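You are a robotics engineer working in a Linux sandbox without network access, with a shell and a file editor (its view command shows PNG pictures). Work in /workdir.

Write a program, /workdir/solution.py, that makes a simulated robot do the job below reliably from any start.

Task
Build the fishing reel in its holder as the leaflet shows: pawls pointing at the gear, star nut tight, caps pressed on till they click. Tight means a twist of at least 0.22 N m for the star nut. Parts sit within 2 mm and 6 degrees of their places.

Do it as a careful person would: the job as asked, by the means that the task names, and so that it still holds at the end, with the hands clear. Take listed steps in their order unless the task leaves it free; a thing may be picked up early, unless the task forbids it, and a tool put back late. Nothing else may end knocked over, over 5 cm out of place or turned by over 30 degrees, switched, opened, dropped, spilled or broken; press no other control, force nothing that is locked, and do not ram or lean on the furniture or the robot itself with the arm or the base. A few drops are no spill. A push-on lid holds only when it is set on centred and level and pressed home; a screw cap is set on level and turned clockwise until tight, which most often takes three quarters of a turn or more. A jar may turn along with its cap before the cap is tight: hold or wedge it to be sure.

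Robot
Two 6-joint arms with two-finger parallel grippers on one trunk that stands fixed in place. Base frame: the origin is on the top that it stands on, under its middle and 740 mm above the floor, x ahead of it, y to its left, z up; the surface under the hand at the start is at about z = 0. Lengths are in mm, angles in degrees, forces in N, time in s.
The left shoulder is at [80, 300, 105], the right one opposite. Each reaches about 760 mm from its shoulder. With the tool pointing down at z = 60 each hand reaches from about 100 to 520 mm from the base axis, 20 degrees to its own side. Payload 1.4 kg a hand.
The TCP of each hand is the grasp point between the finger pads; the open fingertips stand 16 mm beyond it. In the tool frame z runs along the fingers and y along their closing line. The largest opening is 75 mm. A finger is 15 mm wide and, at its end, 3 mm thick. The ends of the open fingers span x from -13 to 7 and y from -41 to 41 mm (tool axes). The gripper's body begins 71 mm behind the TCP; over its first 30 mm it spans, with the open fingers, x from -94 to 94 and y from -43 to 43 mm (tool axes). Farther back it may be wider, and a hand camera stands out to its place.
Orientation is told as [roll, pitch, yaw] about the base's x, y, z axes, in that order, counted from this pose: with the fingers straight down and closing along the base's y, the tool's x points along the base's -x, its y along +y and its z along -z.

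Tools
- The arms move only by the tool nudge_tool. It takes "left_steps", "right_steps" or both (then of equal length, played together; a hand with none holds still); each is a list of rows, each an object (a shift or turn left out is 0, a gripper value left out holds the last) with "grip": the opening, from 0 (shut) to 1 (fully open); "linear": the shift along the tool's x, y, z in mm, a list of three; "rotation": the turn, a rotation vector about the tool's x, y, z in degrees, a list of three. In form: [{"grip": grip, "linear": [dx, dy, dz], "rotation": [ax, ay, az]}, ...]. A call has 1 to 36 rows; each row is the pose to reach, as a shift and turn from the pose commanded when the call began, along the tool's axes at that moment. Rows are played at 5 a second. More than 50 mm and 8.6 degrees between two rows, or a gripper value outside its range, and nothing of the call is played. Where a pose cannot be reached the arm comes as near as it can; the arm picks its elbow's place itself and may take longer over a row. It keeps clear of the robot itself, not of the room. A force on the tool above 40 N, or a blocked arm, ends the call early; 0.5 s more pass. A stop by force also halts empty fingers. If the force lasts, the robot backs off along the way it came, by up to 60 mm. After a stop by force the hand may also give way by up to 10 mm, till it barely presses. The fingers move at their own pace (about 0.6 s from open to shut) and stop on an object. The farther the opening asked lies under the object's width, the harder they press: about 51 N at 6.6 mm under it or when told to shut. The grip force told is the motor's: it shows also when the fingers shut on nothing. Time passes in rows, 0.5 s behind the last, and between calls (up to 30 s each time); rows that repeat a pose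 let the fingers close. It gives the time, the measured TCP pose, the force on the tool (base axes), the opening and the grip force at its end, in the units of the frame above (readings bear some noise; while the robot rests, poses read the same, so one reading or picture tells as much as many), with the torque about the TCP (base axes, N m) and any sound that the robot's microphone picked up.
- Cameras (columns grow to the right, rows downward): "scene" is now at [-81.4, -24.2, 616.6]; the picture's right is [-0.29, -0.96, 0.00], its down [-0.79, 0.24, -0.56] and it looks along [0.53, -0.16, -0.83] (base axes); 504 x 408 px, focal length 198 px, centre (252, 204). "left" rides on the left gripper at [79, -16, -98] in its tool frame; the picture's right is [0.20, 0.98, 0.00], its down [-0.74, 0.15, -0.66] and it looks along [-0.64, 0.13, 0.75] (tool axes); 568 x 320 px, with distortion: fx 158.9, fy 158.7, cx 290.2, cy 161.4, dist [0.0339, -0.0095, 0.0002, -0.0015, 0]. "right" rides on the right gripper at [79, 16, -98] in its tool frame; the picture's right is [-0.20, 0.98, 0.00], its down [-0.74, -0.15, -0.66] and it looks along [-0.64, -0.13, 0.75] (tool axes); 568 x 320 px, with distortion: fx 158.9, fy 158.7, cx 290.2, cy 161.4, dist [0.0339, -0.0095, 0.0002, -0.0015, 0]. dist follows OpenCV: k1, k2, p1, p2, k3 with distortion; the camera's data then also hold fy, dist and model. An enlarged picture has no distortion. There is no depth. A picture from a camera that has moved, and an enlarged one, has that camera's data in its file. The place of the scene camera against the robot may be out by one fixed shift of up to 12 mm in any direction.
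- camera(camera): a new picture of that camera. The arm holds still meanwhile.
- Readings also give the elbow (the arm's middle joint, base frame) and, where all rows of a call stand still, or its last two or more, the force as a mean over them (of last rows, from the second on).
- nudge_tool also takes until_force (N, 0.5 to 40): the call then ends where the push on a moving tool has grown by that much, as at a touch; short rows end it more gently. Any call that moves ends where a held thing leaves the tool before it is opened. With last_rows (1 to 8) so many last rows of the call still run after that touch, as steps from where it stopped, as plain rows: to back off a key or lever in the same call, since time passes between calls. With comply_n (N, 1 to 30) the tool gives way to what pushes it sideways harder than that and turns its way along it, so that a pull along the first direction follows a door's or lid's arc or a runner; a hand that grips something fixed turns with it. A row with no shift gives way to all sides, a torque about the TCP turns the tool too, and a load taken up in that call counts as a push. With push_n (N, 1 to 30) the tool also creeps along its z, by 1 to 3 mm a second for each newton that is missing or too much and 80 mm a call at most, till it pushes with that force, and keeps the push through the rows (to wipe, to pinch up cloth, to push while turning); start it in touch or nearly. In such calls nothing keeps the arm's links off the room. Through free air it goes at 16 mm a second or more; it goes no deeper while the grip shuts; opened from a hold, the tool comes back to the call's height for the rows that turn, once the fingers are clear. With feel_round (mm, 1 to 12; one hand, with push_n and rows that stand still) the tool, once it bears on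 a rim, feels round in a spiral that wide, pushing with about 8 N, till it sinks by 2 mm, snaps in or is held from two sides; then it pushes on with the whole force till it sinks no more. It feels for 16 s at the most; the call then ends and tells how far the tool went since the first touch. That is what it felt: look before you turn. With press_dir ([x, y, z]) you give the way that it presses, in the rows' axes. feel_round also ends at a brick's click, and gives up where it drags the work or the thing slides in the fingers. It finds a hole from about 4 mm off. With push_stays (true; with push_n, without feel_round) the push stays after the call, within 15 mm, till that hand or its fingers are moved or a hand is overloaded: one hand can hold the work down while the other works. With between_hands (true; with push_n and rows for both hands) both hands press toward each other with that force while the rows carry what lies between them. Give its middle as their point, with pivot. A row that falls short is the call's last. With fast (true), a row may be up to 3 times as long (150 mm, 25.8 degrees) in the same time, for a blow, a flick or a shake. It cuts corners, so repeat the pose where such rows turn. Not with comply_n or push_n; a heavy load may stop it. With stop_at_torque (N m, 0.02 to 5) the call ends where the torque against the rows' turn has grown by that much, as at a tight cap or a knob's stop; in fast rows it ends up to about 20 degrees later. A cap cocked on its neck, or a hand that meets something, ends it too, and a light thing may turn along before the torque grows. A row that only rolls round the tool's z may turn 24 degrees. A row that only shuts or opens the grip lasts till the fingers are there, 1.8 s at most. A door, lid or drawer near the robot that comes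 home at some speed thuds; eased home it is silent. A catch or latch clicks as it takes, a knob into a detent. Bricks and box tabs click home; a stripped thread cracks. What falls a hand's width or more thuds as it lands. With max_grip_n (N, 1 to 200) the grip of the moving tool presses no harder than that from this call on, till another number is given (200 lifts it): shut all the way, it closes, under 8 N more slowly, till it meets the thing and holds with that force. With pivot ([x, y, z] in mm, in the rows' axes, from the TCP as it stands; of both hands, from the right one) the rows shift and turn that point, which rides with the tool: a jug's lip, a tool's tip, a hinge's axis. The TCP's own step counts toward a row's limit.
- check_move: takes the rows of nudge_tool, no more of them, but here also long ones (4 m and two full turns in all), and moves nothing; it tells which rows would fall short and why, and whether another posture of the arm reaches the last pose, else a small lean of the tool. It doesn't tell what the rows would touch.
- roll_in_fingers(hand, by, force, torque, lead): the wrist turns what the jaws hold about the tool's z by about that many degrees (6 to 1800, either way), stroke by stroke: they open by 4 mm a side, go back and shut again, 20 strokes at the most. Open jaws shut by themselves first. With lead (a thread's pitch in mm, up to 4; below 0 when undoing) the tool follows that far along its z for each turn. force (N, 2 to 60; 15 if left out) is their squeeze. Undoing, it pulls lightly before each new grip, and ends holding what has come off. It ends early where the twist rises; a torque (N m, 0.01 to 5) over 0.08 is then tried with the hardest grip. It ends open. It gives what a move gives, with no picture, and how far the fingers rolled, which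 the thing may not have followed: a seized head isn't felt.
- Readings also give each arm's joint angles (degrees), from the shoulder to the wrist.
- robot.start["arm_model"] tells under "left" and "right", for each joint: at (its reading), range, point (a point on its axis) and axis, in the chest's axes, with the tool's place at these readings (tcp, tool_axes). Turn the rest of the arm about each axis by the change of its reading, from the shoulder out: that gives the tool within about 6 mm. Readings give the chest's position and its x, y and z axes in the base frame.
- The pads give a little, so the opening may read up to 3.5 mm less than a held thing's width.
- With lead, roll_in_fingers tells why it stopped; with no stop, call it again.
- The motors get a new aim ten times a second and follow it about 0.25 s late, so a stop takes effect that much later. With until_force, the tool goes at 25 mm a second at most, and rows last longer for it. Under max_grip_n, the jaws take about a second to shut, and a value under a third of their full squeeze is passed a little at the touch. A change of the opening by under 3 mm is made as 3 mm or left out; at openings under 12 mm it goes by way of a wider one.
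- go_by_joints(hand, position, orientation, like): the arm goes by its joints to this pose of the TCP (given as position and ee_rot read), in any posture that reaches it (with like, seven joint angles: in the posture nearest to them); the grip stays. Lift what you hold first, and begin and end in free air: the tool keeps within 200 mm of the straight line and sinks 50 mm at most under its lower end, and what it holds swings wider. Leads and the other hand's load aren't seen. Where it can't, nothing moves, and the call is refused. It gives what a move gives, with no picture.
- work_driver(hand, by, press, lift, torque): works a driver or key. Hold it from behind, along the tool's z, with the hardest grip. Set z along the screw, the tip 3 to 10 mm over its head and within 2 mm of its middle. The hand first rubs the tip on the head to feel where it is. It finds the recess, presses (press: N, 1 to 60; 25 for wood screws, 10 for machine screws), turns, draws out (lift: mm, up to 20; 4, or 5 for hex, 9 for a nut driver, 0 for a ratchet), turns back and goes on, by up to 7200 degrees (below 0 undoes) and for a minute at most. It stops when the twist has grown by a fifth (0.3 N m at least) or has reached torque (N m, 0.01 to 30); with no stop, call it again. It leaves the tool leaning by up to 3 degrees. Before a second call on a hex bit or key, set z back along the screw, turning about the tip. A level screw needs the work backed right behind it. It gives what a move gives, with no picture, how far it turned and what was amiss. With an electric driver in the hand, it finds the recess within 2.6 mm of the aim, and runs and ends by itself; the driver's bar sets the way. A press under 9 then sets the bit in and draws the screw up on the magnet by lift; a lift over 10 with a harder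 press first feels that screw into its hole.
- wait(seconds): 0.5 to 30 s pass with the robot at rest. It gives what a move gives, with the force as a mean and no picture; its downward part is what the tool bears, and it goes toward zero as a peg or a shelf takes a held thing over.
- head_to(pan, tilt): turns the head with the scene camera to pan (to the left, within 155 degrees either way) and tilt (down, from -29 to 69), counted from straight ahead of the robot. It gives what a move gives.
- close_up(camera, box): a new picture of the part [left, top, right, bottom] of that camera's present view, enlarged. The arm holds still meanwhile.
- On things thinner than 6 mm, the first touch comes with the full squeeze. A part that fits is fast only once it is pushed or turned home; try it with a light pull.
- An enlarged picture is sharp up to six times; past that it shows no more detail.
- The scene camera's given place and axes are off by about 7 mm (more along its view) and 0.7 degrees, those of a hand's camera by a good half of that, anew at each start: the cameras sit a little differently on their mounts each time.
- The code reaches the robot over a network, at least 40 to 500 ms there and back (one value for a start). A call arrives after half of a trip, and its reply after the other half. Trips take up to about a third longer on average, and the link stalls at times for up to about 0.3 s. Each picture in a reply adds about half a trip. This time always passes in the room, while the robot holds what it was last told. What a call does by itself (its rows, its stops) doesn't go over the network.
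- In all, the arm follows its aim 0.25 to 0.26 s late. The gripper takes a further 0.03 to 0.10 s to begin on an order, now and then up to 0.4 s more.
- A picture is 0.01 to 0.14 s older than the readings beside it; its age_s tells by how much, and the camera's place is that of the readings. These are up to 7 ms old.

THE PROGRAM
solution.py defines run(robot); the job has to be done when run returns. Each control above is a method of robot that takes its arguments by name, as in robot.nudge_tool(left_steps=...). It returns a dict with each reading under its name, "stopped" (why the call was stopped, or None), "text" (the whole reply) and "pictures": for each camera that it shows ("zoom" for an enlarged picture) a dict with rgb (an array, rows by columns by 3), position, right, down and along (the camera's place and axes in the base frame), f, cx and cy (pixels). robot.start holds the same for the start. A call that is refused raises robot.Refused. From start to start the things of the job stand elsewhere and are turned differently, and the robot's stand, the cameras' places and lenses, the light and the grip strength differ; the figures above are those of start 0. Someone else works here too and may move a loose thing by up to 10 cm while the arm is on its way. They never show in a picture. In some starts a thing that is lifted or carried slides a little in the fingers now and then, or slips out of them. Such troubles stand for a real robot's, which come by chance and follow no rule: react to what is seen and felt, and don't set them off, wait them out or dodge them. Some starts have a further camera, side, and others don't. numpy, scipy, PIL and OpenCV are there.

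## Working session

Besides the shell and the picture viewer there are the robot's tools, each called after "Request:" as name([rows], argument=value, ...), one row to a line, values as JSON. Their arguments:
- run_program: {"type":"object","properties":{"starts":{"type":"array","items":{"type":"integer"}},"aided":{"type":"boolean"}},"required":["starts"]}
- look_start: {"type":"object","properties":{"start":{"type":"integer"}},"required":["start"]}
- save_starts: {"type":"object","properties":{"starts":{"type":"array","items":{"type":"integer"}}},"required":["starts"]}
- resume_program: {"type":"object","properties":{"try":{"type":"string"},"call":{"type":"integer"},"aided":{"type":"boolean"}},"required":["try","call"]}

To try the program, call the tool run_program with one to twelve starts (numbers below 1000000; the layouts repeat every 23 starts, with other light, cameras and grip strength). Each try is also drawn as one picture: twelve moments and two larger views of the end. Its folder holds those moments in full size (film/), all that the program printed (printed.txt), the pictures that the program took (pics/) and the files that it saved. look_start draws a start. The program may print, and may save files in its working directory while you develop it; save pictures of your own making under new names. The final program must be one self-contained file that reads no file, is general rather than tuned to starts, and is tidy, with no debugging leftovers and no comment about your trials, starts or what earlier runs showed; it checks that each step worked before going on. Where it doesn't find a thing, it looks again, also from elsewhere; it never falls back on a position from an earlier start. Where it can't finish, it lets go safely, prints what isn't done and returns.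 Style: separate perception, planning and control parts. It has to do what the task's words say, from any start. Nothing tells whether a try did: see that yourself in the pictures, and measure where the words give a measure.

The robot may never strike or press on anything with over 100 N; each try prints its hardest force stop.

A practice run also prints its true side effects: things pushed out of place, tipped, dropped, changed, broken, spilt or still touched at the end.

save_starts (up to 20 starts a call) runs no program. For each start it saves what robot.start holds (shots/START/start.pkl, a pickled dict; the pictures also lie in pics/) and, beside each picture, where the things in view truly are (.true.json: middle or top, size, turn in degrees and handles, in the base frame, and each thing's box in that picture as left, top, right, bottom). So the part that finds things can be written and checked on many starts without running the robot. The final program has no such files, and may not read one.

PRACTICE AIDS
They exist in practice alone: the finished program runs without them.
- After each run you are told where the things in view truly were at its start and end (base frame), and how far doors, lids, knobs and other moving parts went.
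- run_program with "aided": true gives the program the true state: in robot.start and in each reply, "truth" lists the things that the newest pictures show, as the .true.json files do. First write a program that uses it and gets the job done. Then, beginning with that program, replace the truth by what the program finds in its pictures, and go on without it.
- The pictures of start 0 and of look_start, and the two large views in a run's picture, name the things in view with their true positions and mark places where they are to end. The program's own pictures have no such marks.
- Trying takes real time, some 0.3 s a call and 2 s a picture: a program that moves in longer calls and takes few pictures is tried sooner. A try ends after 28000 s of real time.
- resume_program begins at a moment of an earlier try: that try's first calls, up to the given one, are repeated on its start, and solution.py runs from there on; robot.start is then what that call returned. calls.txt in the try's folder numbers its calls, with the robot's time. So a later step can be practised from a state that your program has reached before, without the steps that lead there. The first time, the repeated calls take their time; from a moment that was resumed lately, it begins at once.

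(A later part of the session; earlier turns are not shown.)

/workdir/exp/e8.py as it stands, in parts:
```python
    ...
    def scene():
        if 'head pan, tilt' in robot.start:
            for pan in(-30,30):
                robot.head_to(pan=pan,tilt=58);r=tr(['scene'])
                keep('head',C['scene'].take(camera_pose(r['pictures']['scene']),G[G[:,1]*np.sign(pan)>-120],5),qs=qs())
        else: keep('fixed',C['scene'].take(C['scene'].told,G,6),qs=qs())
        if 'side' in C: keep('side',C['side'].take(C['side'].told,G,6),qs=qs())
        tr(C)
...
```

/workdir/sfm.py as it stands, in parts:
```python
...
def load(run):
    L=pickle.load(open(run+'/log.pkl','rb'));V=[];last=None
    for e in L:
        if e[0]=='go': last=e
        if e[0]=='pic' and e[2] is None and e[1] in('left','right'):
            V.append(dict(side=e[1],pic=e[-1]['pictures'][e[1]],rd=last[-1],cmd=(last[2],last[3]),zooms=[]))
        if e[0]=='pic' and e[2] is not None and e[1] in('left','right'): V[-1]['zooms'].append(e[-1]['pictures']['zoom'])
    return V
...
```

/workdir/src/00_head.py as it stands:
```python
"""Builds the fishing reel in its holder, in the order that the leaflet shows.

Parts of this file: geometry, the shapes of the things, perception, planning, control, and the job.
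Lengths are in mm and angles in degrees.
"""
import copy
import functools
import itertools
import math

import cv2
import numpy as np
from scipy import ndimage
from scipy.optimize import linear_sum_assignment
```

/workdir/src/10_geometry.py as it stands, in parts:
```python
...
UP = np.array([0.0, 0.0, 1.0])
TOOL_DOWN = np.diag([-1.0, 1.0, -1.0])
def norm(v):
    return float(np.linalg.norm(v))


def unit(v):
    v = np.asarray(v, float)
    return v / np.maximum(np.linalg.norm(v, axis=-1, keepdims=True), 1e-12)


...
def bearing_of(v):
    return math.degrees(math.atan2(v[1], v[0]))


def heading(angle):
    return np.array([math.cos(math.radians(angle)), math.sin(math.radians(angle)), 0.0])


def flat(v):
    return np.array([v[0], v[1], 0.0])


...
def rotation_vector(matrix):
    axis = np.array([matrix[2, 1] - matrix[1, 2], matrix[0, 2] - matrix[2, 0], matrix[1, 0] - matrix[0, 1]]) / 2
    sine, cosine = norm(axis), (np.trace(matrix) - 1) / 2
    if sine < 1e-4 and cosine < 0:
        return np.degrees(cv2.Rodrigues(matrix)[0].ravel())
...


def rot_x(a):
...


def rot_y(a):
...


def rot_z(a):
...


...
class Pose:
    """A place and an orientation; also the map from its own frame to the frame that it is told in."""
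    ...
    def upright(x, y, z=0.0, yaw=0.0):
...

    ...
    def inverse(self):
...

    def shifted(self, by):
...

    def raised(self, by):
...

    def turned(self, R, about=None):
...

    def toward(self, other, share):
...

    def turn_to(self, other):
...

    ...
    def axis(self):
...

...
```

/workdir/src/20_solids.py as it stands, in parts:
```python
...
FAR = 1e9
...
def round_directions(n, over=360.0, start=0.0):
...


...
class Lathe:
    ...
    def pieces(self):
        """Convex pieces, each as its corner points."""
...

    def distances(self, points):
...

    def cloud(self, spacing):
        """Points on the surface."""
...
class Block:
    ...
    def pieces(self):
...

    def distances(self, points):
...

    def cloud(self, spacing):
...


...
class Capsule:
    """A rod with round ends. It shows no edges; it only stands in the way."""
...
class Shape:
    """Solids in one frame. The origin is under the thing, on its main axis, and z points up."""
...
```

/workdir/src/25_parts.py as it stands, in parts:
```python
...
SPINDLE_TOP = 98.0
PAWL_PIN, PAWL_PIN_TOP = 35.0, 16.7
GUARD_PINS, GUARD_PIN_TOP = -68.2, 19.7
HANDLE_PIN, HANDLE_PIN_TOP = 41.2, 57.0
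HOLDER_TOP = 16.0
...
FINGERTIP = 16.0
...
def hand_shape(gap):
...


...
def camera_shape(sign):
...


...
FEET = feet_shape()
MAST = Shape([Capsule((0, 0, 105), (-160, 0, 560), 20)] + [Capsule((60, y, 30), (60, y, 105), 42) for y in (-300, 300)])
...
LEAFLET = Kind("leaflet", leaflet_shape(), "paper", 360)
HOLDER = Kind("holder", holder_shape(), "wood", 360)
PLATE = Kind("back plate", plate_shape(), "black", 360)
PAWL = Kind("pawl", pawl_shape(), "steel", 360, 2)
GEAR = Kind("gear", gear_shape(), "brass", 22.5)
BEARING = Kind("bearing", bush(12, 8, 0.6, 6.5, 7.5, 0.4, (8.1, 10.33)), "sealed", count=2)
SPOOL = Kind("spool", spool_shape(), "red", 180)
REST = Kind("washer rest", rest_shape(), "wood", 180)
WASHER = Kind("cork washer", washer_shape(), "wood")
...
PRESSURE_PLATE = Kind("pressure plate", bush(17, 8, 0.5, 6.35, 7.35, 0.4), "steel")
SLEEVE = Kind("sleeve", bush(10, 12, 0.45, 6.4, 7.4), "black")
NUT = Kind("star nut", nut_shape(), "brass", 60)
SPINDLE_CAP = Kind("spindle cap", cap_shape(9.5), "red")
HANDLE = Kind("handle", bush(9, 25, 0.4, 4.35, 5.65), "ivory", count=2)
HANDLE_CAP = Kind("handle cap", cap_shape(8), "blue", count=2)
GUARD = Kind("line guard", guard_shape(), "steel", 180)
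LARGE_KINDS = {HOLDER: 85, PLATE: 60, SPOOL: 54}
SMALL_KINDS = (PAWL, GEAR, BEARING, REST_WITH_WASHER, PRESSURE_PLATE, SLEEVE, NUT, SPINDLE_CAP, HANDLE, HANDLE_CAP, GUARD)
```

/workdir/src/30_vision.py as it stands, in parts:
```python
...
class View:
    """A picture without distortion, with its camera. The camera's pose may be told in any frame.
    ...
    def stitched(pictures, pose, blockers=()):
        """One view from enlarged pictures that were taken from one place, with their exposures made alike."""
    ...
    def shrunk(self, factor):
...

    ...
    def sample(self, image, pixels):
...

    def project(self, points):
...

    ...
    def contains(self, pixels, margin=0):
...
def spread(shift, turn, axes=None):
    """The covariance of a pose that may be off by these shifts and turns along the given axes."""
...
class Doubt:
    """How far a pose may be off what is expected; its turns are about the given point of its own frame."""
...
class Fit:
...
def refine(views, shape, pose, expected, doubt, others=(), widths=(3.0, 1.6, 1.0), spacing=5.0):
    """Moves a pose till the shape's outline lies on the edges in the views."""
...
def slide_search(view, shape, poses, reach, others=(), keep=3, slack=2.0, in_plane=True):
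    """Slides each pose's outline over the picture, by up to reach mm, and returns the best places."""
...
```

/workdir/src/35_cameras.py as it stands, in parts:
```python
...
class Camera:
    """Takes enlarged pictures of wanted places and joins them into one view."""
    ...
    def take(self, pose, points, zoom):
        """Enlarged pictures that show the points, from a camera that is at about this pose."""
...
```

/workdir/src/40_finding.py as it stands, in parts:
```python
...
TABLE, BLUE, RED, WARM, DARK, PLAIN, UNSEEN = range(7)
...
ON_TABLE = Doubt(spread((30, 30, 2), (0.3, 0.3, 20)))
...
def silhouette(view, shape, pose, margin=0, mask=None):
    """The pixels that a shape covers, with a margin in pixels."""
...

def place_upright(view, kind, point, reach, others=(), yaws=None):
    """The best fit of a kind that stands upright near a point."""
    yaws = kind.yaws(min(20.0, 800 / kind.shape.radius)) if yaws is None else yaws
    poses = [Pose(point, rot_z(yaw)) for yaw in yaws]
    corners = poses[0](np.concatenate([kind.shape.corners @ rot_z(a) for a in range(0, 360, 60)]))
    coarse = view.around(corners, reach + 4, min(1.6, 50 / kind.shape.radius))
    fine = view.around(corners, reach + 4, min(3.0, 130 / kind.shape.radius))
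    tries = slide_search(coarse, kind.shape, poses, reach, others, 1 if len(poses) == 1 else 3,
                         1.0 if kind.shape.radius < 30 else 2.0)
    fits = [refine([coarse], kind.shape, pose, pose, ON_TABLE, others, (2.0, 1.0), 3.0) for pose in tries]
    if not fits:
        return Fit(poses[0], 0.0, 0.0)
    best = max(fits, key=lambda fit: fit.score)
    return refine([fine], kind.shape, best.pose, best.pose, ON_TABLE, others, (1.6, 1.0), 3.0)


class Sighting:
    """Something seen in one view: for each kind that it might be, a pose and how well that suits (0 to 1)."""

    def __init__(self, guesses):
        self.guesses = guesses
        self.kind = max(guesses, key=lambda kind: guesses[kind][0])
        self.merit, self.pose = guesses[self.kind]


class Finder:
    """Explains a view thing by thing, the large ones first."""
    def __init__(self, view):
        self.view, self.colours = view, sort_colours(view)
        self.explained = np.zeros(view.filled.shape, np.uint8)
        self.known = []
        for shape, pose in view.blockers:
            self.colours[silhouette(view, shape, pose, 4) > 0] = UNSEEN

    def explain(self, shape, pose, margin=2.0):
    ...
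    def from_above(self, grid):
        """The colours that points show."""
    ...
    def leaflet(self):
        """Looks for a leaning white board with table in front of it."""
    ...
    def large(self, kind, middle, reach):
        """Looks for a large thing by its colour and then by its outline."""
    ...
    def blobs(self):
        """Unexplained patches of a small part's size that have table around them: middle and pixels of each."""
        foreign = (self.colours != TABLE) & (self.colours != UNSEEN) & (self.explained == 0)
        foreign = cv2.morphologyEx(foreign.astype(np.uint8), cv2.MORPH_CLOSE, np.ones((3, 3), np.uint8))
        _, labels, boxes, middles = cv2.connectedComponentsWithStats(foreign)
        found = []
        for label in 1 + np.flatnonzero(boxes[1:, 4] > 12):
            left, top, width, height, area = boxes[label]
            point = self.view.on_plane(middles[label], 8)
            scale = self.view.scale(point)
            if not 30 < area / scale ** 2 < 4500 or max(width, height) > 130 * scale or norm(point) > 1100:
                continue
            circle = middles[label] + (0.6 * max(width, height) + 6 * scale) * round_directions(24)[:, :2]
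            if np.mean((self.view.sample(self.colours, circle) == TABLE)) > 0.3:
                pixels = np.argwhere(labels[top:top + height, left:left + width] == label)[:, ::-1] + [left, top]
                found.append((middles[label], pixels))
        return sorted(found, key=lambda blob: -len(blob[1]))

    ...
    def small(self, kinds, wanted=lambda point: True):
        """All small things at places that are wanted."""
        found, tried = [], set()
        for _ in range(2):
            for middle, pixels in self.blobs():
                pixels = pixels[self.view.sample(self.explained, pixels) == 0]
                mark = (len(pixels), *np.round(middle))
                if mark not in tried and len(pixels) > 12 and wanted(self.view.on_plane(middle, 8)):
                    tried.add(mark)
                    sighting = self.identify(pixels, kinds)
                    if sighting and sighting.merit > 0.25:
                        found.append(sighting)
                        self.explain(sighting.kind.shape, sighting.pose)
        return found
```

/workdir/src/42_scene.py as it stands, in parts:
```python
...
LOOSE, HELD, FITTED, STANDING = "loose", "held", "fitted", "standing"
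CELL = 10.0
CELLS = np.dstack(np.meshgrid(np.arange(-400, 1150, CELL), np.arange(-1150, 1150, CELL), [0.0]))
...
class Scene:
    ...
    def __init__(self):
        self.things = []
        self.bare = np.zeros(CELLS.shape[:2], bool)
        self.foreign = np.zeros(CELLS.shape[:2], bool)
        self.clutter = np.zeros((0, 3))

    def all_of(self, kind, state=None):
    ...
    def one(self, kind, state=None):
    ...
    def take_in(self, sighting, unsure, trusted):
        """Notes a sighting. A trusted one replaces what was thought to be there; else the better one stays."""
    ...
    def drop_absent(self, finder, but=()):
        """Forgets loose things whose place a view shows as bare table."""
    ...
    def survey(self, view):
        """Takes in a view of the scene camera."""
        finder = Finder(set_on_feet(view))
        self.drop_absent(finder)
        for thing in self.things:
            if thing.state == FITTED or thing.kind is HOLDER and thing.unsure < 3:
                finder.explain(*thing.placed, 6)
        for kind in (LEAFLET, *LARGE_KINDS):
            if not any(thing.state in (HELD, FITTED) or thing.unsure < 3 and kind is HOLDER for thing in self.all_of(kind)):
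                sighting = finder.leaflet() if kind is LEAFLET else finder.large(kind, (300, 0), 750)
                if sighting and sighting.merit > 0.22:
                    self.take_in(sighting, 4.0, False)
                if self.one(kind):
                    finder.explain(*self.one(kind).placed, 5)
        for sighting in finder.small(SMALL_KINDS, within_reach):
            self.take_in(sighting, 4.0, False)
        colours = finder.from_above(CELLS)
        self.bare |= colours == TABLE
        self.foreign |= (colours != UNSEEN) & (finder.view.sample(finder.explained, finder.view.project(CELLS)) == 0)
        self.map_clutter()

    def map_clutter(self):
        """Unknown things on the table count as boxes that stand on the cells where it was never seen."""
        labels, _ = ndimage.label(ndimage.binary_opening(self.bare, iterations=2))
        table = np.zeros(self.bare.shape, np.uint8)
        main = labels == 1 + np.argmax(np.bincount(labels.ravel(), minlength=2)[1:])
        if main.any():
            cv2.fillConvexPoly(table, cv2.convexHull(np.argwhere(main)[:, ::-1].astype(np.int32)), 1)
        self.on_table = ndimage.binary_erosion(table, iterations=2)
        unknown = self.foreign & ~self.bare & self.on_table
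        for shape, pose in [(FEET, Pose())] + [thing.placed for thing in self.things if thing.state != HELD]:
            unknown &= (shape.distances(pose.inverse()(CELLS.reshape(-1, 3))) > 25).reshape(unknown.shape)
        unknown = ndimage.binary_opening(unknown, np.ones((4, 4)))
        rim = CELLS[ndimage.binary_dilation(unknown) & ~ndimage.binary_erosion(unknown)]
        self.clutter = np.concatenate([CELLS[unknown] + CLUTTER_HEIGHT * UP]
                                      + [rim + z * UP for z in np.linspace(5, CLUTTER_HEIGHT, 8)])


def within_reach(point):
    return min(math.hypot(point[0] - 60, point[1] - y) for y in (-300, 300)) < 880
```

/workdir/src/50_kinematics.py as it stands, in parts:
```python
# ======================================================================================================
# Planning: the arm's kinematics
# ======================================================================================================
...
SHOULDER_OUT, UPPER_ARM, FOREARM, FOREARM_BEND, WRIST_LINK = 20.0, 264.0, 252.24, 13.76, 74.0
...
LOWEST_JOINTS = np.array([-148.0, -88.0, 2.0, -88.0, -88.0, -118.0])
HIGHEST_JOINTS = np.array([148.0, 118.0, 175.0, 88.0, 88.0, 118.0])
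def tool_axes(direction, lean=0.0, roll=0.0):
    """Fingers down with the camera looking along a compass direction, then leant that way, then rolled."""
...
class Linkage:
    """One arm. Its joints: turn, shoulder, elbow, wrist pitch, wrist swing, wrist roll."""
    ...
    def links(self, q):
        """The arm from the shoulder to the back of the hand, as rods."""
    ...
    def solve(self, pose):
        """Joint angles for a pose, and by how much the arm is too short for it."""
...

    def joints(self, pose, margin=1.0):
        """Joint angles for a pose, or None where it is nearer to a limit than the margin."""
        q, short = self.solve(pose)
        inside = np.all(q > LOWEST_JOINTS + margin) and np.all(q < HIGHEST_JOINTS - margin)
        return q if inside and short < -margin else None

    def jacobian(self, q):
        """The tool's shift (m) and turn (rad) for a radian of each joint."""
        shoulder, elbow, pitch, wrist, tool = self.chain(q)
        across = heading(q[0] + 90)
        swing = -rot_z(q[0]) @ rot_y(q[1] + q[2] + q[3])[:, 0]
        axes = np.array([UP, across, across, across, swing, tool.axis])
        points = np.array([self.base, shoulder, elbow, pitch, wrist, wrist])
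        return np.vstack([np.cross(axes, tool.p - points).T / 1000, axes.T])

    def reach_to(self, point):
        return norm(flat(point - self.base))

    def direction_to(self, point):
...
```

View /workdir/v/a.png

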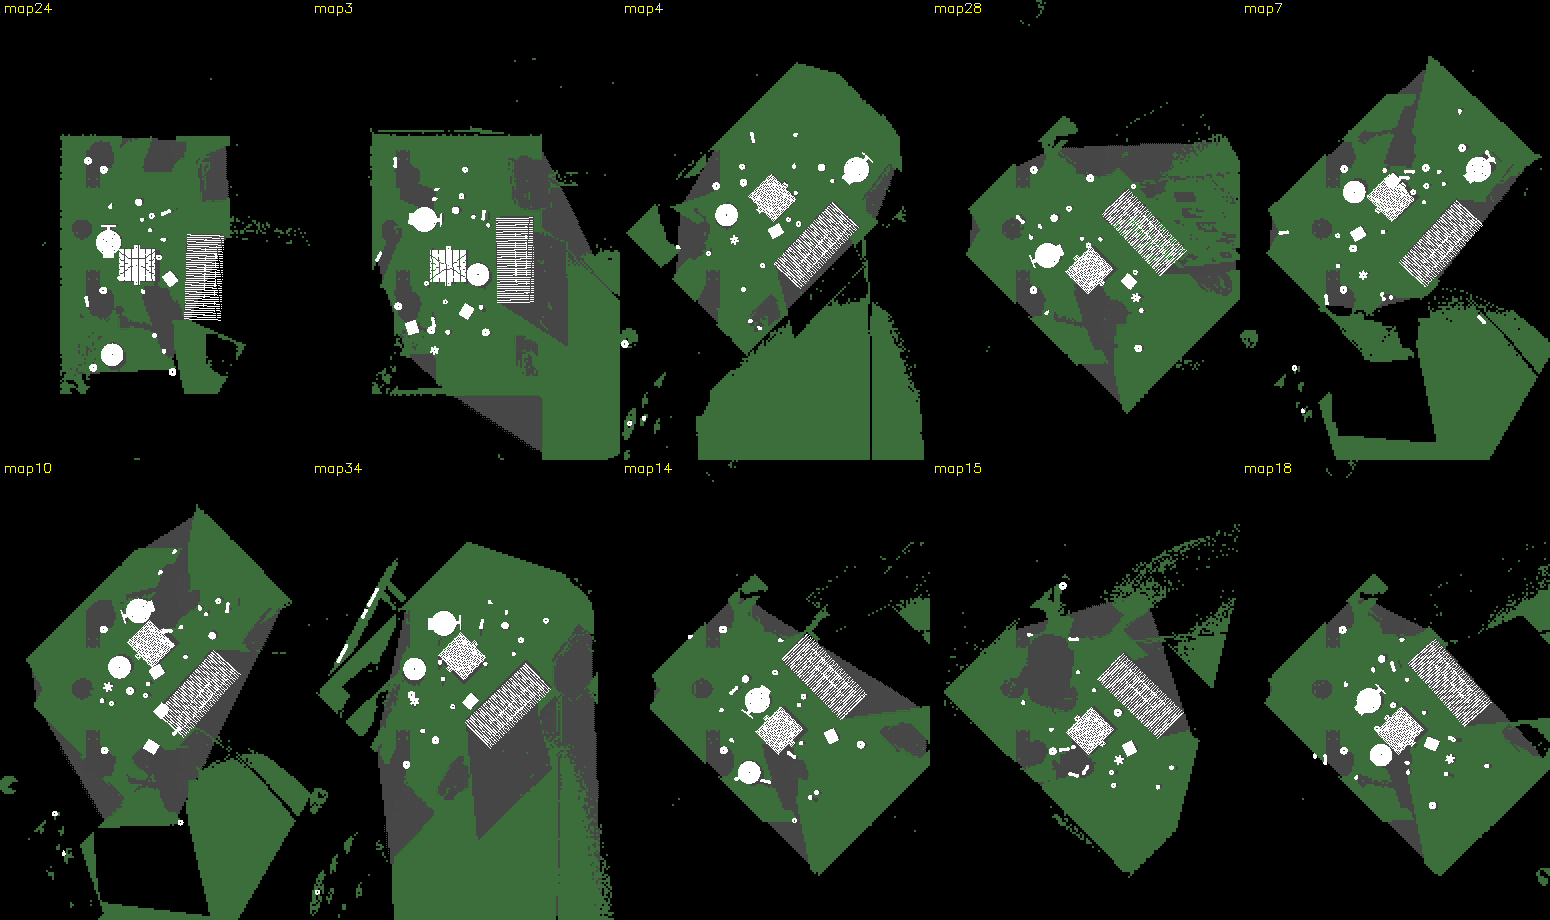

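```bash
cd /workdir
python3 - <<'EOF'
s=open('src/40_finding.py').read()
a=s.index('def place_upright(');b=s.index('class Sighting')
s=s[:a]+'''def locate(view, shape, poses, reach, doubt, others=(), expected=None, finest=3.0):
    """The best fit of a shape near some poses: first on a coarse copy of the view, then on a fine one."""
    corners = np.concatenate([pose(shape.corners) for pose in poses[::1 + len(poses) // 6]])
    scale = min(1.6, 50 / shape.radius) * (2 if reach < 8 else 1)
    coarse, fine = (view.around(corners, reach + 4, k) for k in (scale, min(finest, 45 * finest / shape.radius)))
    tries = slide_search(coarse, shape, poses, reach, others, 1 + 2 * (len(poses) > 1 or expected is not None),
                         1.0 if shape.radius < 30 else 2.0)
    fits = [refine([coarse], shape, pose, expected or pose, doubt, others, (2.5, 1.5, 1.0), 3.0) for pose in tries]
    if not fits:
        return Fit(poses[0], 0.0, 0.0)
    best = max(fits, key=lambda fit: fit.score)
    return refine([fine], shape, best.pose, expected or best.pose, doubt, others, (2.0, 1.4, 1.0), 3.0)


def place_upright(view, kind, point, reach, others=(), yaws=None):
    yaws = kind.yaws(min(20.0, 800 / kind.shape.radius)) if yaws is None else yaws
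    return locate(view, kind.shape, [Pose(point, rot_z(yaw)) for yaw in yaws], reach, ON_TABLE, others)


'''+s[b:]
s=s.replace('''            circle = middles[label] + (0.6 * max(width, height) + 6 * scale) * round_directions(24)[:, :2]
            if np.mean((self.view.sample(self.colours, circle) == TABLE)) > 0.3:
''','''            circle = middles[label] + (0.6 * max(width, height) + 3 * scale) * round_directions(24)[:, :2]
            around = self.view.sample(self.colours, circle)
            if np.mean(around == TABLE) > 0.3 and np.mean(around == UNSEEN) < 0.2:
''')
s=s.replace("self.colours[silhouette(view, shape, pose, 4) > 0] = UNSEEN","self.colours[silhouette(view, shape, pose, 0.012 * view.f) > 0] = UNSEEN")
s=s.replace("sighting.merit > 0.25:","sighting.merit > 0.3:")
open('src/40_finding.py','w').write(s)
s=open('src/42_scene.py').read()
s=s.replace('''        self.drop_absent(finder)
        for thing in self.things:
            if thing.state == FITTED or thing.kind is HOLDER and thing.unsure < 3:
                finder.explain(*thing.placed, 6)
        for kind in (LEAFLET, *LARGE_KINDS):
            if not any(thing.state in (HELD, FITTED) or thing.unsure < 3 and kind is HOLDER for thing in self.all_of(kind)):
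                sighting = finder.leaflet() if kind is LEAFLET else finder.large(kind, (300, 0), 750)
                if sighting and sighting.merit > 0.22:
                    self.take_in(sighting, 4.0, False)
                if self.one(kind):
                    finder.explain(*self.one(kind).placed, 5)
''','''        finder.explain(FEET, Pose(), 4)
        self.drop_absent(finder)
        for kind in (LEAFLET, *LARGE_KINDS):
            known = self.one(kind)
            if not known or known.state == LOOSE or known.state == STANDING and known.merit < 0.6:
                sighting = finder.leaflet() if kind is LEAFLET else finder.large(kind, (300, 0), 750)
                if sighting and sighting.merit > 0.25:
                    self.take_in(sighting, 4.0, False)
            if self.one(kind):
                finder.explain(*self.one(kind).placed, 6)
        for thing in self.things:
            if thing.state == FITTED or thing.kind is REST:
                finder.explain(*thing.placed, 6)
''')
s=s.replace('''        rim = CELLS''','''        self.things = [thing for thing in self.things if thing.merit > 0.5 or thing.state != LOOSE or thing.kind in LARGE_KINDS
                       or ndimage.binary_erosion(~unknown & self.on_table, iterations=1)[cell_of(thing.pose.p)]]
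        rim = CELLS''')
s=s.replace('''def within_reach''','''def cell_of(points):
    index = np.round((np.asarray(points)[..., :2] - CELLS[0, 0, :2]) / CELL).astype(int)
    index = np.clip(index, 0, np.array(CELLS.shape[1::-1]) - 1)
    return index[..., 1], index[..., 0]


def within_reach''')
s=s.replace('''        self.clutter = np.zeros((0, 3))
''','''        self.on_table = np.zeros(CELLS.shape[:2], bool)
        self.clutter = np.zeros((0, 3))
''')
open('src/42_scene.py','w').write(s)
s=open('src/50_kinematics.py').read()
a=s.index('    def joints(self');b=s.index('    def jacobian')
s=s[:a]+s[b:]
s=s.replace('''    def reach_to''','''    def twist(self, q, point):
        """The shift (mm) of a point on the tool, and the tool's turn, for a degree of each joint."""
        jacobian = self.jacobian(q)
        shifts = 1000 * jacobian[:3] + np.cross(jacobian[3:].T, point - self.tool(q).p).T
        return np.vstack([np.radians(shifts), jacobian[3:]])

    def reach_to''')
open('src/50_kinematics.py','w').write(s)
EOF
git init -q . 2>/dev/null; printf 'runs\nshots\nv\npics\nstart0\n__pycache__\n' > .gitignore
mv src/50_kinematics.py src/15_kinematics.py; sed -i "s/# Planning: the arm's kinematics/# Geometry: the arm's kinematics/" src/15_kinematics.py
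cat > src/45_hand_eye.py <<'EOF'

# ======================================================================================================
# Perception: where a hand truly is, and what its camera sees
# ======================================================================================================

FIRST_ERRORS = np.array([1.0, 1.2, 1.2, 2.5, 2.0, 2.0, 2.0, 2.0, 2.0])
ERROR_DRIFT = np.array([0.3, 0.4, 0.4, 0.9, 0.5, 0.5, 1.0, 1.0, 1.0])


class Posture:
    """An arm's joint readings, and a running estimate of how far the true joints and the true tool are off them."""

    def __init__(self, side):
        self.linkage = Linkage(side)
        self.read = None
        self.gap = 75.0
        self.errors, self.covariance = np.zeros(9), np.diag(FIRST_ERRORS ** 2)

    def note(self, reply):
        side = self.linkage.side
        roll, pitch, yaw = reply[side + "_ee_rot"]
        read = self.linkage.solve(Pose(reply[side + "_position"], rot_z(yaw) @ rot_y(pitch) @ rot_x(roll) @ TOOL_DOWN))[0]
        if self.read is not None:
            change = np.abs(read - self.read).max()
            self.covariance = self.covariance + np.diag(ERROR_DRIFT ** 2) * min(change / 60 + 0.02 * (change > 0.1), 1.0)
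        self.read, self.gap = read, float(reply[side + "_finger_gap"])

    @property
    def tool(self):
        return self.tool_at(self.read)

    def tool_at(self, read):
        return self.linkage.tool(read + self.errors[:6]).shifted(self.errors[6:])

    def nearest_joints(self, tool):
        """The readings that bring the tool nearest to a pose, and how much room they have to the arm's limits."""
        joints, short = self.linkage.solve(tool.shifted(-self.errors[6:]))
        joints = joints - self.errors[:6]
        room = min((joints - LOWEST_JOINTS).min(), (HIGHEST_JOINTS - joints).min(), joints[2] - FOREARM_BEND, -2 * short)
        return np.clip(joints, LOWEST_JOINTS + 1, HIGHEST_JOINTS - 1), room

    def effect_at(self, point):
        return np.hstack([self.linkage.twist(self.read + self.errors[:6], point), np.eye(6)[:, :3]])

    def felt(self, point, height):
        """Takes in that a point of the hand touches something at a known height."""
        effect = self.effect_at(point)[2]
        gain = self.covariance @ effect / (effect @ self.covariance @ effect + 0.3 ** 2)
        self.errors = self.errors + gain * (height - point[2])
        self.covariance = self.covariance - np.outer(gain, effect @ self.covariance)

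    def blockers(self):
        """The arm, for views of other cameras."""
        return [(Shape(self.linkage.links(self.read + self.errors[:6])), Pose()), (hand_shape(round(self.gap)), self.tool),
                (camera_shape(self.linkage.sign), self.tool)]


class HandEye:
    """A hand's camera. Its views are told in the tool's frame."""

    def __init__(self, robot, posture):
        self.posture = posture
        self.camera = Camera(robot, posture.linkage.side)
        self.mount = posture.tool.inverse() @ self.camera.told

    def view(self, points, zoom):
        """A view of some points of the base frame, or None if they are out of sight."""
        pictures = self.camera.take(self.posture.tool @ self.mount, points, zoom)
        if not pictures:
            return None
        return View.stitched(pictures, self.mount, [(hand_shape(round(self.posture.gap, 1)), Pose())])

    def calibrate(self):
        """Finds the camera's true place on the hand from the fingertips in its picture; tells if it could."""
        hand = hand_shape(round(self.posture.gap, 1))
        view = self.view(self.posture.tool([(x, y, z) for x, z in ((0, 25), (0, -25)) for y in (-55, 55)]), 3.0)
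        view.blockers = []
        doubt = Doubt(spread(8, 0.4), about=self.mount.p)
        poses = [Pose(depth * self.mount.axis) for depth in range(-20, 21, 4)]
        coarse = view.shrunk(0.5)
        fits = [refine([coarse], hand, pose, Pose(), doubt)
                for pose in slide_search(coarse, hand, poses, 15, keep=5, in_plane=False)]
        if not fits:
            return False
        fit = refine([view], hand, max(fits, key=lambda fit: fit.score).pose, Pose(), doubt, widths=(2, 1.2, 1), spacing=3)
        if fit.score > 0.4:
            self.mount = fit.pose.inverse() @ self.mount
        return fit.score > 0.4

    def follow(self, view, thing, others=(), least=0.3, play=None, yaw_play=3.0, finest=8.0):
        """Finds a known thing in a view. This corrects both the thing's place and the idea of where the hand is."""
        shape, posture = thing.kind.shape, self.posture
        world = view.moved(posture.tool)
        about = thing.pose.inverse()(thing.middle)
        effect = posture.effect_at(thing.middle)
        play = max(thing.unsure, 1.0) if play is None else play
        own = spread((play, play, 0.01), (0.01, 0.01, yaw_play))
        ray = np.concatenate([unit(thing.middle - world.pose.p), np.zeros(3)])
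        coarseness = norm(thing.middle - world.pose.p) / shape.radius
        total = (effect @ posture.covariance @ effect.T + own + np.outer(ray, ray) * (0.2 + 0.1 * coarseness) ** 2
                 + spread(0.1, 0.1 + 0.1 * coarseness))
        reach = np.clip(3 * math.sqrt(np.linalg.eigvalsh(total[:3, :3])[-1]), 4, 45)
        turns = np.arange(-2 * yaw_play, 2 * yaw_play + 1, 6.0) if thing.kind.period and yaw_play > 5 else [0.0]
        fit = locate(world, shape, [thing.pose.turned(rot_z(turn)) for turn in turns], reach, Doubt(total, about),
                     others, thing.pose, finest)
        off = np.concatenate([fit.pose(about) - thing.middle, rotation_vector(fit.pose.R @ thing.pose.R.T)])
        pull = np.linalg.solve(total, off)
        if fit.score < least or fit.count < 15 or off @ pull > 40:
            return None
        gain = posture.covariance @ effect.T @ np.linalg.inv(total)
        posture.errors = posture.errors - gain @ off
        posture.covariance = posture.covariance - gain @ (total - np.linalg.inv(fit.information)) @ gain.T
        moved = own @ pull
        thing.pose = thing.pose.turned(rot_z(moved[5]), thing.middle).shifted(flat(moved))
        thing.unsure = min(thing.unsure, 2.0)
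        return fit

    def look_round(self, scene, point, reach, zoom=2.5):
        """Brings the scene up to date around a point: finds the known things again, and notes new ones."""
        view = self.view([point + share * reach * way for way in round_directions(12) for share in (0.1, 0.6, 1)], zoom)
        if view is None:
            return []
        self.clear_cells(scene, view, point, reach)
        seen = [thing for thing in scene.near(point, reach) if thing.kind is not LEAFLET and thing.state != FITTED
                and view.contains(view.project(self.posture.tool.inverse()(thing.middle)))]
        confirmed = []
        for thing in sorted(seen, key=lambda thing: (thing.kind not in LARGE_KINDS, -thing.merit)):
            others = [other.placed for other in scene.near(thing.pose.p, 120, [thing]) if other.unsure < 3]
            sure = thing.kind in LARGE_KINDS or thing.merit > 0.45
            if sure and self.follow(view, thing, others, 0.35 if thing.kind in LARGE_KINDS else 0.5, finest=4.0):
                confirmed.append(thing)
        finder = Finder(view.moved(self.posture.tool))
        finder.explain(FEET, Pose(), 8)
        for thing in scene.near(point, reach + 200):
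            if thing in confirmed or thing.state != LOOSE or thing.kind in LARGE_KINDS and thing not in seen:
                finder.explain(*thing.placed, 2 if thing in confirmed else 8)
        scene.drop_absent(finder, confirmed)
        for kind in (PLATE, SPOOL):
            if scene.one(kind) in [None] + [thing for thing in seen if thing not in confirmed]:
                sighting = finder.large(kind, point, reach)
                if sighting and sighting.merit > 0.3:
                    confirmed.append(scene.take_in(sighting, 3.0, True))
                    finder.explain(kind.shape, sighting.pose)
        for sighting in finder.small(SMALL_KINDS, lambda place: norm(flat(place - point)) < reach + 20):
            confirmed.append(scene.take_in(sighting, 3.0, True))
        scene.map_clutter()
        return confirmed

    def clear_cells(self, scene, view, point, reach):
        colours = Finder(view.moved(self.posture.tool)).from_above(CELLS)
        near = np.hypot(*(CELLS - point)[..., :2].transpose(2, 0, 1)) < reach + 50
        scene.bare |= ndimage.binary_erosion(colours == TABLE, iterations=2) & near

    def held(self, view, kind, expected, shift, turn):
        """Fits a thing between the fingers. Its doubt is told along the hand's way, the closing line and its own axis."""
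        way = unit(np.cross([0, 1, 0], expected.axis))
        axes = np.array([way, np.cross(expected.axis, way), expected.axis]).T
        doubt = Doubt(spread(shift, turn, axes), about=expected.inverse()([0, 0, 10]))
        return locate(view, kind.shape, [expected], 2 + 2 * max(shift), doubt, (), expected, 8.0)
EOF
cat > src/55_planning.py <<'EOF'

# ======================================================================================================
# Planning: how each part is held, where it goes, and how the arm gets there
# ======================================================================================================

LEANS = (10, 17, 3, 24, 31)
LONG_LEANS = LEANS + (38, 44, 50)
ALL_WAYS = tuple(range(0, 360, 15))


class Hold:
    """A way to hold a kind: the hand's directions in the part's frame, the part's width between the fingers,
    the height of the fingertips' lowest corner on it, and the height of what they can touch first, if anything."""

    def __init__(self, ways, width, height=0.0, floor=0.0, force=200.0):
        self.ways, self.width, self.height, self.floor, self.force = ways, width, height, floor, force

    def tool(self, way, lean):
        """The tool's pose in the part's frame."""
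        axes = tool_axes(way, lean)
        tips = 0.06 * lean * heading(way) + (self.height + 6.4 * math.sin(math.radians(lean))) * UP
        return Pose(tips - FINGERTIP * axes[:, 2], axes)


HOLDS = {
    PLATE: [Hold(ALL_WAYS, 12, 45, None)],
    PAWL: [Hold((0, 180, -15, 15, 165, 195), 14.8)],
    GEAR: [Hold(tuple(11.25 + 22.5 * k for k in range(16)), 36.3)],
    BEARING: [Hold(ALL_WAYS, 24)],
    SPOOL: [Hold(ALL_WAYS, 35.8, 23.65, 23.65)],
    WASHER: [Hold(ALL_WAYS, 34, -2.0, None, 12.0)],
    PRESSURE_PLATE: [Hold(ALL_WAYS, 34)],
    SLEEVE: [Hold(ALL_WAYS, 20)],
    NUT: [Hold(tuple(range(30, 360, 60)), 44, 1.5)],
    SPINDLE_CAP: [Hold(ALL_WAYS, 19, 1.5)],
    HANDLE: [Hold(ALL_WAYS, 18, 9, None)],
    HANDLE_CAP: [Hold(ALL_WAYS, 16, 1.5)],
    GUARD: [Hold((0, 180), 11.8, 28, None), Hold((90, 270), 45.6, 30, None)],
}


class Seat:
    """A part's place on another thing. The part goes straight down onto it from the entry height,
    and may be let go up to the drop above it."""

    def __init__(self, kind, base, x, y, z, entry, yaw=0.0, drop=0.0):
        self.kind, self.base, self.pose, self.rise, self.drop = kind, base, Pose.upright(x, y, z, yaw), entry - z, drop


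SEATS = [
    Seat(PLATE, HOLDER, 0, 0, HOLDER_TOP, 28),
    Seat(PAWL, PLATE, PAWL_PIN, 0, 5.5, PAWL_PIN_TOP, 180, drop=5),
    Seat(PAWL, PLATE, -PAWL_PIN, 0, 5.5, PAWL_PIN_TOP, drop=5),
    Seat(GEAR, PLATE, 0, 0, 6.8, SPINDLE_TOP, drop=10),
    Seat(BEARING, PLATE, 0, 0, 15.8, SPINDLE_TOP, drop=5),
    Seat(SPOOL, PLATE, 0, 0, 16.0, SPINDLE_TOP),
    Seat(BEARING, PLATE, 0, 0, 43.7, SPINDLE_TOP, drop=11),
    Seat(WASHER, PLATE, 0, 0, 52.0, SPINDLE_TOP, drop=5),
    Seat(PRESSURE_PLATE, PLATE, 0, 0, 55.0, SPINDLE_TOP, drop=3),
    Seat(SLEEVE, PLATE, 0, 0, 63.0, SPINDLE_TOP, drop=3),
    Seat(NUT, PLATE, 0, 0, 75.0, SPINDLE_TOP),
    Seat(SPINDLE_CAP, PLATE, 0, 0, 88.0, SPINDLE_TOP),
    Seat(HANDLE, SPOOL, HANDLE_PIN, 0, 23.65, HANDLE_PIN_TOP, drop=3),
    Seat(HANDLE, SPOOL, -HANDLE_PIN, 0, 23.65, HANDLE_PIN_TOP, drop=3),
    Seat(HANDLE_CAP, SPOOL, HANDLE_PIN, 0, 49.0, HANDLE_PIN_TOP),
    Seat(HANDLE_CAP, SPOOL, -HANDLE_PIN, 0, 49.0, HANDLE_PIN_TOP),
    Seat(GUARD, PLATE, 0, GUARD_PINS, 4.6, GUARD_PIN_TOP),
]


class Grasp:
    """A hold with one direction and lean: the part's pose in the tool's frame, and the room on each side of it."""

    def __init__(self, hold, way, lean, spare=6.0):
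        self.hold, self.way, self.lean, self.spare = hold, way, lean, spare
        self.part = hold.tool(way, lean).inverse()

    @property
    def opening(self):
        return self.hold.width + 2 * self.spare


class Room:
    """The free room for one arm, among the things of the scene, the robot's trunk and its other arm."""

    def __init__(self, scene, posture, other):
        self.posture = posture
        shapes = [thing.placed for thing in scene.things if thing.state != HELD] + other.blockers()
        trunk = np.concatenate([FEET.solids[0].cloud(6.0)[k] for k in range(0, 20)] + MAST.solids[0].cloud(0))
        self.points = np.concatenate([pose(shape.cloud) for shape, pose in shapes] + [scene.clutter, trunk])
        self.tree = cKDTree(self.points)

    def around_hand(self, tool, gap, above=-FAR, load=None):
        """The distance from the hand, and from its load, to the nearest point above some height."""
        points = self.points[self.tree.query_ball_point(tool((-10, 0, -45)), 150)]
        points = points[points[:, 2] > above]
        least = tool(camera_shape(self.posture.linkage.sign).corners)[:, 2].min()
        least = min(least, tool(hand_shape(round(gap)).pieces[-1])[:, 2].min())
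        if len(points):
            local = tool.inverse()(points)
            shapes = [(hand_shape(round(gap)), local), (camera_shape(self.posture.linkage.sign), local)]
            shapes += [(load[0], load[1].inverse()(local))] if load else []
            least = min([least] + [shape.distances(inner).min() for shape, inner in shapes])
        return float(least)

    def around_arm(self, joints):
        rods = self.posture.linkage.links(joints + self.posture.errors[:6])
        least = min(min(rod.a[2], rod.b[2]) - rod.radius for rod in rods)
        for rod in rods:
            near = self.tree.query_ball_point((rod.a + rod.b) / 2, norm(rod.b - rod.a) / 2 + rod.radius + 20)
            least = min([least] + ([rod.distances(self.points[near]).min()] if near else []))
        body = [Capsule(self.posture.linkage.base * [1, 1, 0], self.posture.linkage.base, 45), rods[0]]
        tool = self.posture.tool_at(joints)
        hand = tool(np.concatenate([camera_shape(self.posture.linkage.sign).corners, hand_shape(30).corners]))
        return float(min([least] + [rod.distances(hand).min() for rod in body]))

    def around(self, joints, gap, load=None):
        tool = self.posture.tool_at(joints)
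        lowest = min(lowest_point(hand_shape(round(gap)), tool)[2], lowest_point(load[0], tool @ load[1])[2] if load else FAR)
        return min(self.around_hand(tool, gap, load=load), self.around_arm(joints), lowest)

    def effort(self, tool, least_room=3.0):
        """How awkward a pose is for the arm; infinite where it can't be taken."""
        joints, room = self.posture.nearest_joints(tool)
        if room < least_room:
            return math.inf
        return max(0.0, 10 - room) / 4 + abs(joints[4]) / 40 + (joints[5] / 100) ** 2

    def tightness(self, tool, gap, wanted, least):
        """How cramped it is for a hand that comes straight down to a pose; infinite where it doesn't fit."""
        room = self.around_hand(tool, gap, lowest_point(hand_shape(round(gap)), tool)[2] + 0.3)
        if room < least or self.around_arm(self.posture.nearest_joints(tool)[0]) < 3:
            return math.inf
        return 3 * max(0.0, wanted - room) / wanted

    def route(self, goal, gap, load=None):
        """Joint angles to pass on the way to a goal, as low as is safe, or None if no way is free."""
        start, linkage = self.posture.read, self.posture.linkage
        ends = [(self.posture.tool_at(joints), self.around(joints, gap, load)) for joints in (start, goal)]

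        def lifted(tool, height, reach=FAR):
            inward = max(0.0, linkage.reach_to(tool.p) - reach) * heading(linkage.direction_to(tool.p))
            return self.posture.nearest_joints(tool.raised(max(0.0, height - tool.p[2])).shifted(-inward))[0]

        def spare_room(path, bar):
            worst = FAR
            for a, b in zip(path, path[1:]):
                steps = 1 + int(norm(linkage.tool(a).p - linkage.tool(b).p) / 20 + np.abs(b - a).max() / 8)
                for joints in np.linspace(a, b, steps + 1)[1:]:
                    place = self.posture.tool_at(joints).p
                    needed = min([16.0] + [room - 2 + 0.3 * norm(place - tool.p) for tool, room in ends])
                    worst = min(worst, self.around(joints, gap, load) - needed)
                    if worst < bar:
                        return worst
            return worst

        best, most = None, -9.0
        (here, _), (there, _) = ends
        for height, reaches in itertools.product((0, 70, 100, 135, 170, 210, 260), ((), (0,), (1,), (0, 1))):
            path = [start, lifted(here, height)] + [lifted((here, there)[end], height, 220) for end in reaches]
            path += [lifted(there, height), goal]
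            room = spare_room(path, most)
            if room > most:
                best, most = path[1:], room
            if most >= 0:
                break
        return best


def lowest_point(shape, pose):
    corners = pose(shape.corners)
    return corners[corners[:, 2].argmin()]


def grasps_of(room, thing, leans):
    """The grasps that an arm can take on a thing as it stands, each with its cost, the best first."""
    found = []
    for hold in HOLDS[thing.kind]:
        for way, lean in itertools.product(hold.ways, leans):
            tool = thing.pose @ hold.tool(way, lean)
            cost = abs(lean - 10) / 12 + room.effort(tool) + 0.3 * room.effort(tool.raised(15), 1.0)
            if cost < math.inf and thing.kind.shape.distances(hold.tool(way, lean)(fingertips(hold.width + 2))).min() > -0.5:
                found.append((cost, Grasp(hold, way, lean)))
    return sorted(found, key=lambda item: item[0])


def fingertips(gap):
    return np.concatenate([piece for piece in hand_shape(round(gap)).pieces[:-1]])


def crowding(room, thing, grasp):
    """How cramped a grasp is. The fingers open less wide where that helps."""
    options = []
    for spare in (6.0, 3.5):
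        cost = room.tightness(thing.pose @ grasp.part.inverse(), grasp.hold.width + 2 * spare, min(spare, 5.0), 1.5)
        options.append((cost + (6 - spare) / 2, spare))
        if cost == 0:
            break
    cost, grasp.spare = min(options)
    return cost


class Setting:
    """How a held part is set down: its pose there, and how far above that the hand has to let go."""

    def __init__(self, turn, short, cost):
        self.turn, self.short, self.cost = turn, short, cost


def settings_of(room, kind, grasp, place, rise, drop, known=None, turns=None):
    """The best way to set a held part straight down on a place from some height, or None."""
    known = {} if known is None else known
    period = kind.period or 15
    options = []
    for turn in np.arange(0, 360, period) if turns is None else turns:
        key = (round(grasp.way + turn) % 360, grasp.lean, grasp.hold)
        if key not in known:
            tool = place @ Pose(R=rot_z(turn)) @ grasp.part.inverse()
            known[key] = (0.0, 0.5 * room.effort(tool) + room.effort(tool.raised(rise + 8)))
            if known[key][1] < math.inf:
                known[key] = min(((short, known[key][1] + short / 4 + room.tightness(tool.raised(short), grasp.hold.width + 7, 2.5, 0.6))
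                                  for short in np.linspace(0, drop, 1 + int(drop / 2))), key=lambda item: item[1])
        options.append(Setting(turn, *known[key]))
    best = min(options, key=lambda setting: setting.cost)
    return best if best.cost < math.inf else None


def plan_move(room, thing, place, rise, drop, leans=LEANS, turns=None):
    """The best grasp that lets an arm take a thing and set it on a place: cost and grasp, or None."""
    best, known = None, {}
    for cost, grasp in grasps_of(room, thing, leans):
        if best and cost + 0.5 > best[0]:
            break
        setting = settings_of(room, thing.kind, grasp, place, rise, drop, known, turns)
        if setting and (best is None or cost + setting.cost < best[0]):
            cost += setting.cost + crowding(room, thing, grasp)
            if cost < (best[0] if best else math.inf):
                best = (cost, grasp)
    return best


def viewpoint(room, point, gap=40.0):
    """Joint angles from which the hand's camera looks down on a point from near by, or None."""
    linkage = room.posture.linkage
    options = []
    for turn, lean, (back, height) in itertools.product((0, -25, 25, -50, 50, -80, 80), (5, 20, 35, 50),
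                                                        ((35, 75), (55, 110), (85, 145), (130, 150), (190, 170))):
        direction = linkage.direction_to(point) + turn
        tool = Pose(point - back * heading(direction) + height * UP, tool_axes(direction, lean))
        options.append((room.effort(tool) + lean / 25 + (back + height) / 40, tool))
    for cost, tool in sorted(options, key=lambda option: option[0]):
        joints = room.posture.nearest_joints(tool)[0]
        if cost < math.inf and room.around(joints, gap) > 22:
            return joints
    return None
EOF
sed -i 's/^from scipy.optimize import linear_sum_assignment/from scipy.spatial import cKDTree/' src/00_head.py
cat > src/60_control.py <<'EOF'

# ======================================================================================================
# Control: moving an arm
# ======================================================================================================

FULL_OPENING = 75.0
USUAL_TRAIL = np.array([0.2, 0.62, 0.38, 0.3, 0.43, 0.22])
JOINT_STIFFNESS = np.array([80.0, 80.0, 80.0, 10.0, 10.0, 10.0])


class Trouble(Exception):
    """A step went wrong, and has to be begun again."""


class Arm:
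    """Moves one arm. Friction makes each joint trail its aim, so the aim is put ahead by what was seen of that."""

    def __init__(self, robot, side):
        self.robot, self.side = robot, side
        self.posture = Posture(side)
        self.linkage = self.posture.linkage
        self.posture.note(robot.start)
        self.eye = HandEye(robot, self.posture)
        self.aim = self.posture.read.copy()
        self.trail = np.array([-USUAL_TRAIL, USUAL_TRAIL])
        self.aim_known = True
        self.reply = robot.start
        self.load = self.grasp = None

    @property
    def tool(self):
        return self.posture.tool

    @property
    def gap(self):
        return self.posture.gap

    def note(self, reply):
        self.reply = reply
        self.posture.note(reply)
        if self.load:
            self.load.pose = self.tool @ self.grasp.part

    def play(self, aims, opening=None, **options):
        """Plays rows of joint aims; tells whether all were played."""
        aims = np.clip(aims, LOWEST_JOINTS + 0.3, HIGHEST_JOINTS - 0.3)
        aims[:, 2] = np.maximum(aims[:, 2], FOREARM_BEND + 1)
        for first in range(0, len(aims), 36):
            back = self.linkage.tool(self.aim).inverse()
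            steps = [back @ self.linkage.tool(aim) for aim in aims[first:first + 36]]
            rows = [{"linear": step.p.tolist(), "rotation": rotation_vector(step.R).tolist()} for step in steps]
            if opening is not None:
                rows[0]["grip"] = float(np.clip(opening / FULL_OPENING, 0, 1))
            self.note(self.robot.nudge_tool(**{self.side + "_steps": rows}, **options))
            self.aim = aims[first:first + 36][-1]
            if self.reply["stopped"] or "out of reach" in self.reply["text"] or "would meet" in self.reply["text"]:
                self.aim, self.aim_known = self.posture.read.copy(), False
                return False
        return True

    def follow(self, path, opening=None, free=False):
        """Goes through joint readings. After a slow move through free air, notes how far each joint trails."""
        middle, half = self.trail.mean(0), np.maximum((self.trail[1] - self.trail[0]) / 2, 0.05)
        lead, last, aims = np.clip((self.aim - self.posture.read - middle) / half, -1, 1), self.posture.read, []
        for joints in path:
            lead, last = np.clip(lead + (joints - last) / 0.06, -1, 1), joints
            aims.append(joints + middle + lead * half)
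        done = self.play(self.in_steps(aims + aims[-1:]), opening)
        if done and free:
            for way, moved in enumerate((lead < -0.99, lead > 0.99)):
                self.trail[way, moved] += 0.5 * np.clip(self.aim - self.posture.read - self.trail[way], -0.6, 0.6)[moved]
        return done

    def in_steps(self, aims):
        """Puts in rows where two aims lie too far apart."""
        rows = [self.aim]
        for aim in aims:
            a, b = self.linkage.tool(rows[-1]), self.linkage.tool(aim)
            rows += list(np.linspace(rows[-1], aim, 2 + int(max(norm(a.p - b.p) / 44, a.turn_to(b) / 7.8)))[1:])
        return np.array(rows[1:])

    def travel(self, stations, opening=None, pace=40.0):
        """Goes by the joints from station to station, slowing down at each."""
        self.find_aim()
        path, last = [], self.posture.read
        for station in stations:
            poses = [self.linkage.tool(joints) for joints in np.linspace(last, station, 7)]
            rows = sum(max(norm(a.p - b.p) / pace, a.turn_to(b) / 7.0) for a, b in zip(poses, poses[1:]))
            if rows > 0.02:
                share = np.linspace(0, 1, 2 + math.ceil(1.25 * rows))[1:]
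                share = share - np.sin(2 * math.pi * share) / (8 * math.pi)
                path += [last + part * (station - last) for part in share]
            last = station
        if not self.follow(path or [last], opening):
            raise Trouble("the arm was stopped on its way")

    def slide(self, tool, pace=8.0, opening=None, free=True):
        """Takes the tool straight to a pose, by so many mm a row."""
        start = self.tool
        count = max(1, math.ceil(max(norm(tool.p - start.p) / pace, start.turn_to(tool) / 5)))
        shares_of_way = list(np.linspace(0, 1, count + 1)[1:-1]) + [1 - 0.3 / count] * (count > 1) + [1.0]
        return self.follow([self.posture.nearest_joints(start.toward(tool, share))[0] for share in shares_of_way],
                           opening, free and pace <= 10)

    def settle(self, tool, point=(0, 0, FINGERTIP), within=0.45, tries=4):
        """Goes to a pose again and again, till a point of the tool lies right above or at its place."""
        for _ in range(tries):
            miss = tool(point) - self.tool(point)
            if norm(miss[:2]) < within and abs(miss[2]) < 1.2 and self.tool.turn_to(tool) < 0.8:
                return
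            self.slide(tool)

    def touch_down(self, tool, beyond=8.0):
        """Sinks through a pose till the hand or its load is held up; tells whether it was."""
        for depth in np.arange(2.5, beyond + 0.1, 2.0):
            self.slide(tool.raised(-depth), 4.0, free=False)
            if self.tool.p[2] - (tool.p[2] - depth) > 1.7:
                return True
        return False

    def push(self, force, point):
        """Aims the joints so that the hand presses straight with a force at a point that can't give way."""
        twist = self.linkage.twist(self.posture.read, point)[:3]
        bend = np.degrees(np.degrees(twist).T @ force / 1000 / JOINT_STIFFNESS)
        aim = self.posture.read + bend + np.where(bend > 0, self.trail[1], self.trail[0]) * np.minimum(np.abs(bend) / 0.3, 1)
        return self.play(self.in_steps(list(np.linspace(self.aim, aim, 4)[1:]) + [aim]))

    def relax(self):
        """Aims the joints at where they are."""
        self.play(self.in_steps([self.posture.read + self.trail.mean(0)]))

    def open(self, opening):
        self.play(np.array([self.aim] * 2), opening)

    def close(self, force):
        self.play(np.array([self.aim] * 3), 0.0, max_grip_n=force)

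    def find_aim(self):
        """After a stop the aim is not known exactly; an absolute move to where the hand is sets it anew."""
        if not self.aim_known:
            aim = self.linkage.tool(self.aim)
            axes = aim.R @ TOOL_DOWN
            angles = [bearing_of((axes[2, 2], axes[2, 1])), -math.degrees(math.asin(axes[2, 0])), bearing_of(axes[:, 0])]
            try:
                self.note(self.robot.go_by_joints(hand=self.side, position=aim.p.tolist(), orientation=angles,
                                                  like=list(self.reply[self.side + "_joint angles"])))
                self.aim_known = True
            except self.robot.Refused:
                pass
EOF
git add -A >/dev/null; git commit -qm wip; grep -n "sound\|click" runs/013_start3/calls.txt | head -3; python3 -c "
import pickle;s=pickle.load(open('shots/0/start.pkl','rb'));print({k:(v if k not in('pictures','arm_model','text','truth') else '') for k,v in s.items()})"
```

```text
{'stopped': None, 'text': '', 't': 0.0, 'left_position': [397.4, 295.6, 130.4], 'left_ee_rot': [-0.4, 0.0, 0.0], 'left_force': [0.4, 0.0, -0.4], 'left_ft_torque': [0.03, 0.04, 0.0], 'left_finger_gap': 75.0, 'left_finger_force': 0.1, 'left_joint angles': [0.5, 24.7, 0.0, 73.2, 82.0, 89.6, 0.5], 'left_elbow': [189.9, 299.2, 344.9], 'right_position': [395.6, -295.8, 124.2], 'right_ee_rot': [0.4, 1.2, -0.1], 'right_force': [0.0, 0.1, 0.9], 'right_ft_torque': [-0.02, -0.02, 0.0], 'right_finger_gap': 75.0, 'right_finger_force': 0.2, 'right_joint angles': [0.5, 25.4, 0.0, 73.8, 82.0, 89.6, 0.5], 'right_elbow': [193.0, -299.2, 343.9], 'chest position': [-0.1, -0.0, 105.0], 'chest axes': [[1.0, 0.0, 0.0], [0.0, 1.0, 0.0], [0.0, 0.0, 1.0]], 'head pan, tilt': [-17.1, 56.0], 'pictures': '', 'arm_model': ''}bash: git: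 command not found
bash: git: command not found
```

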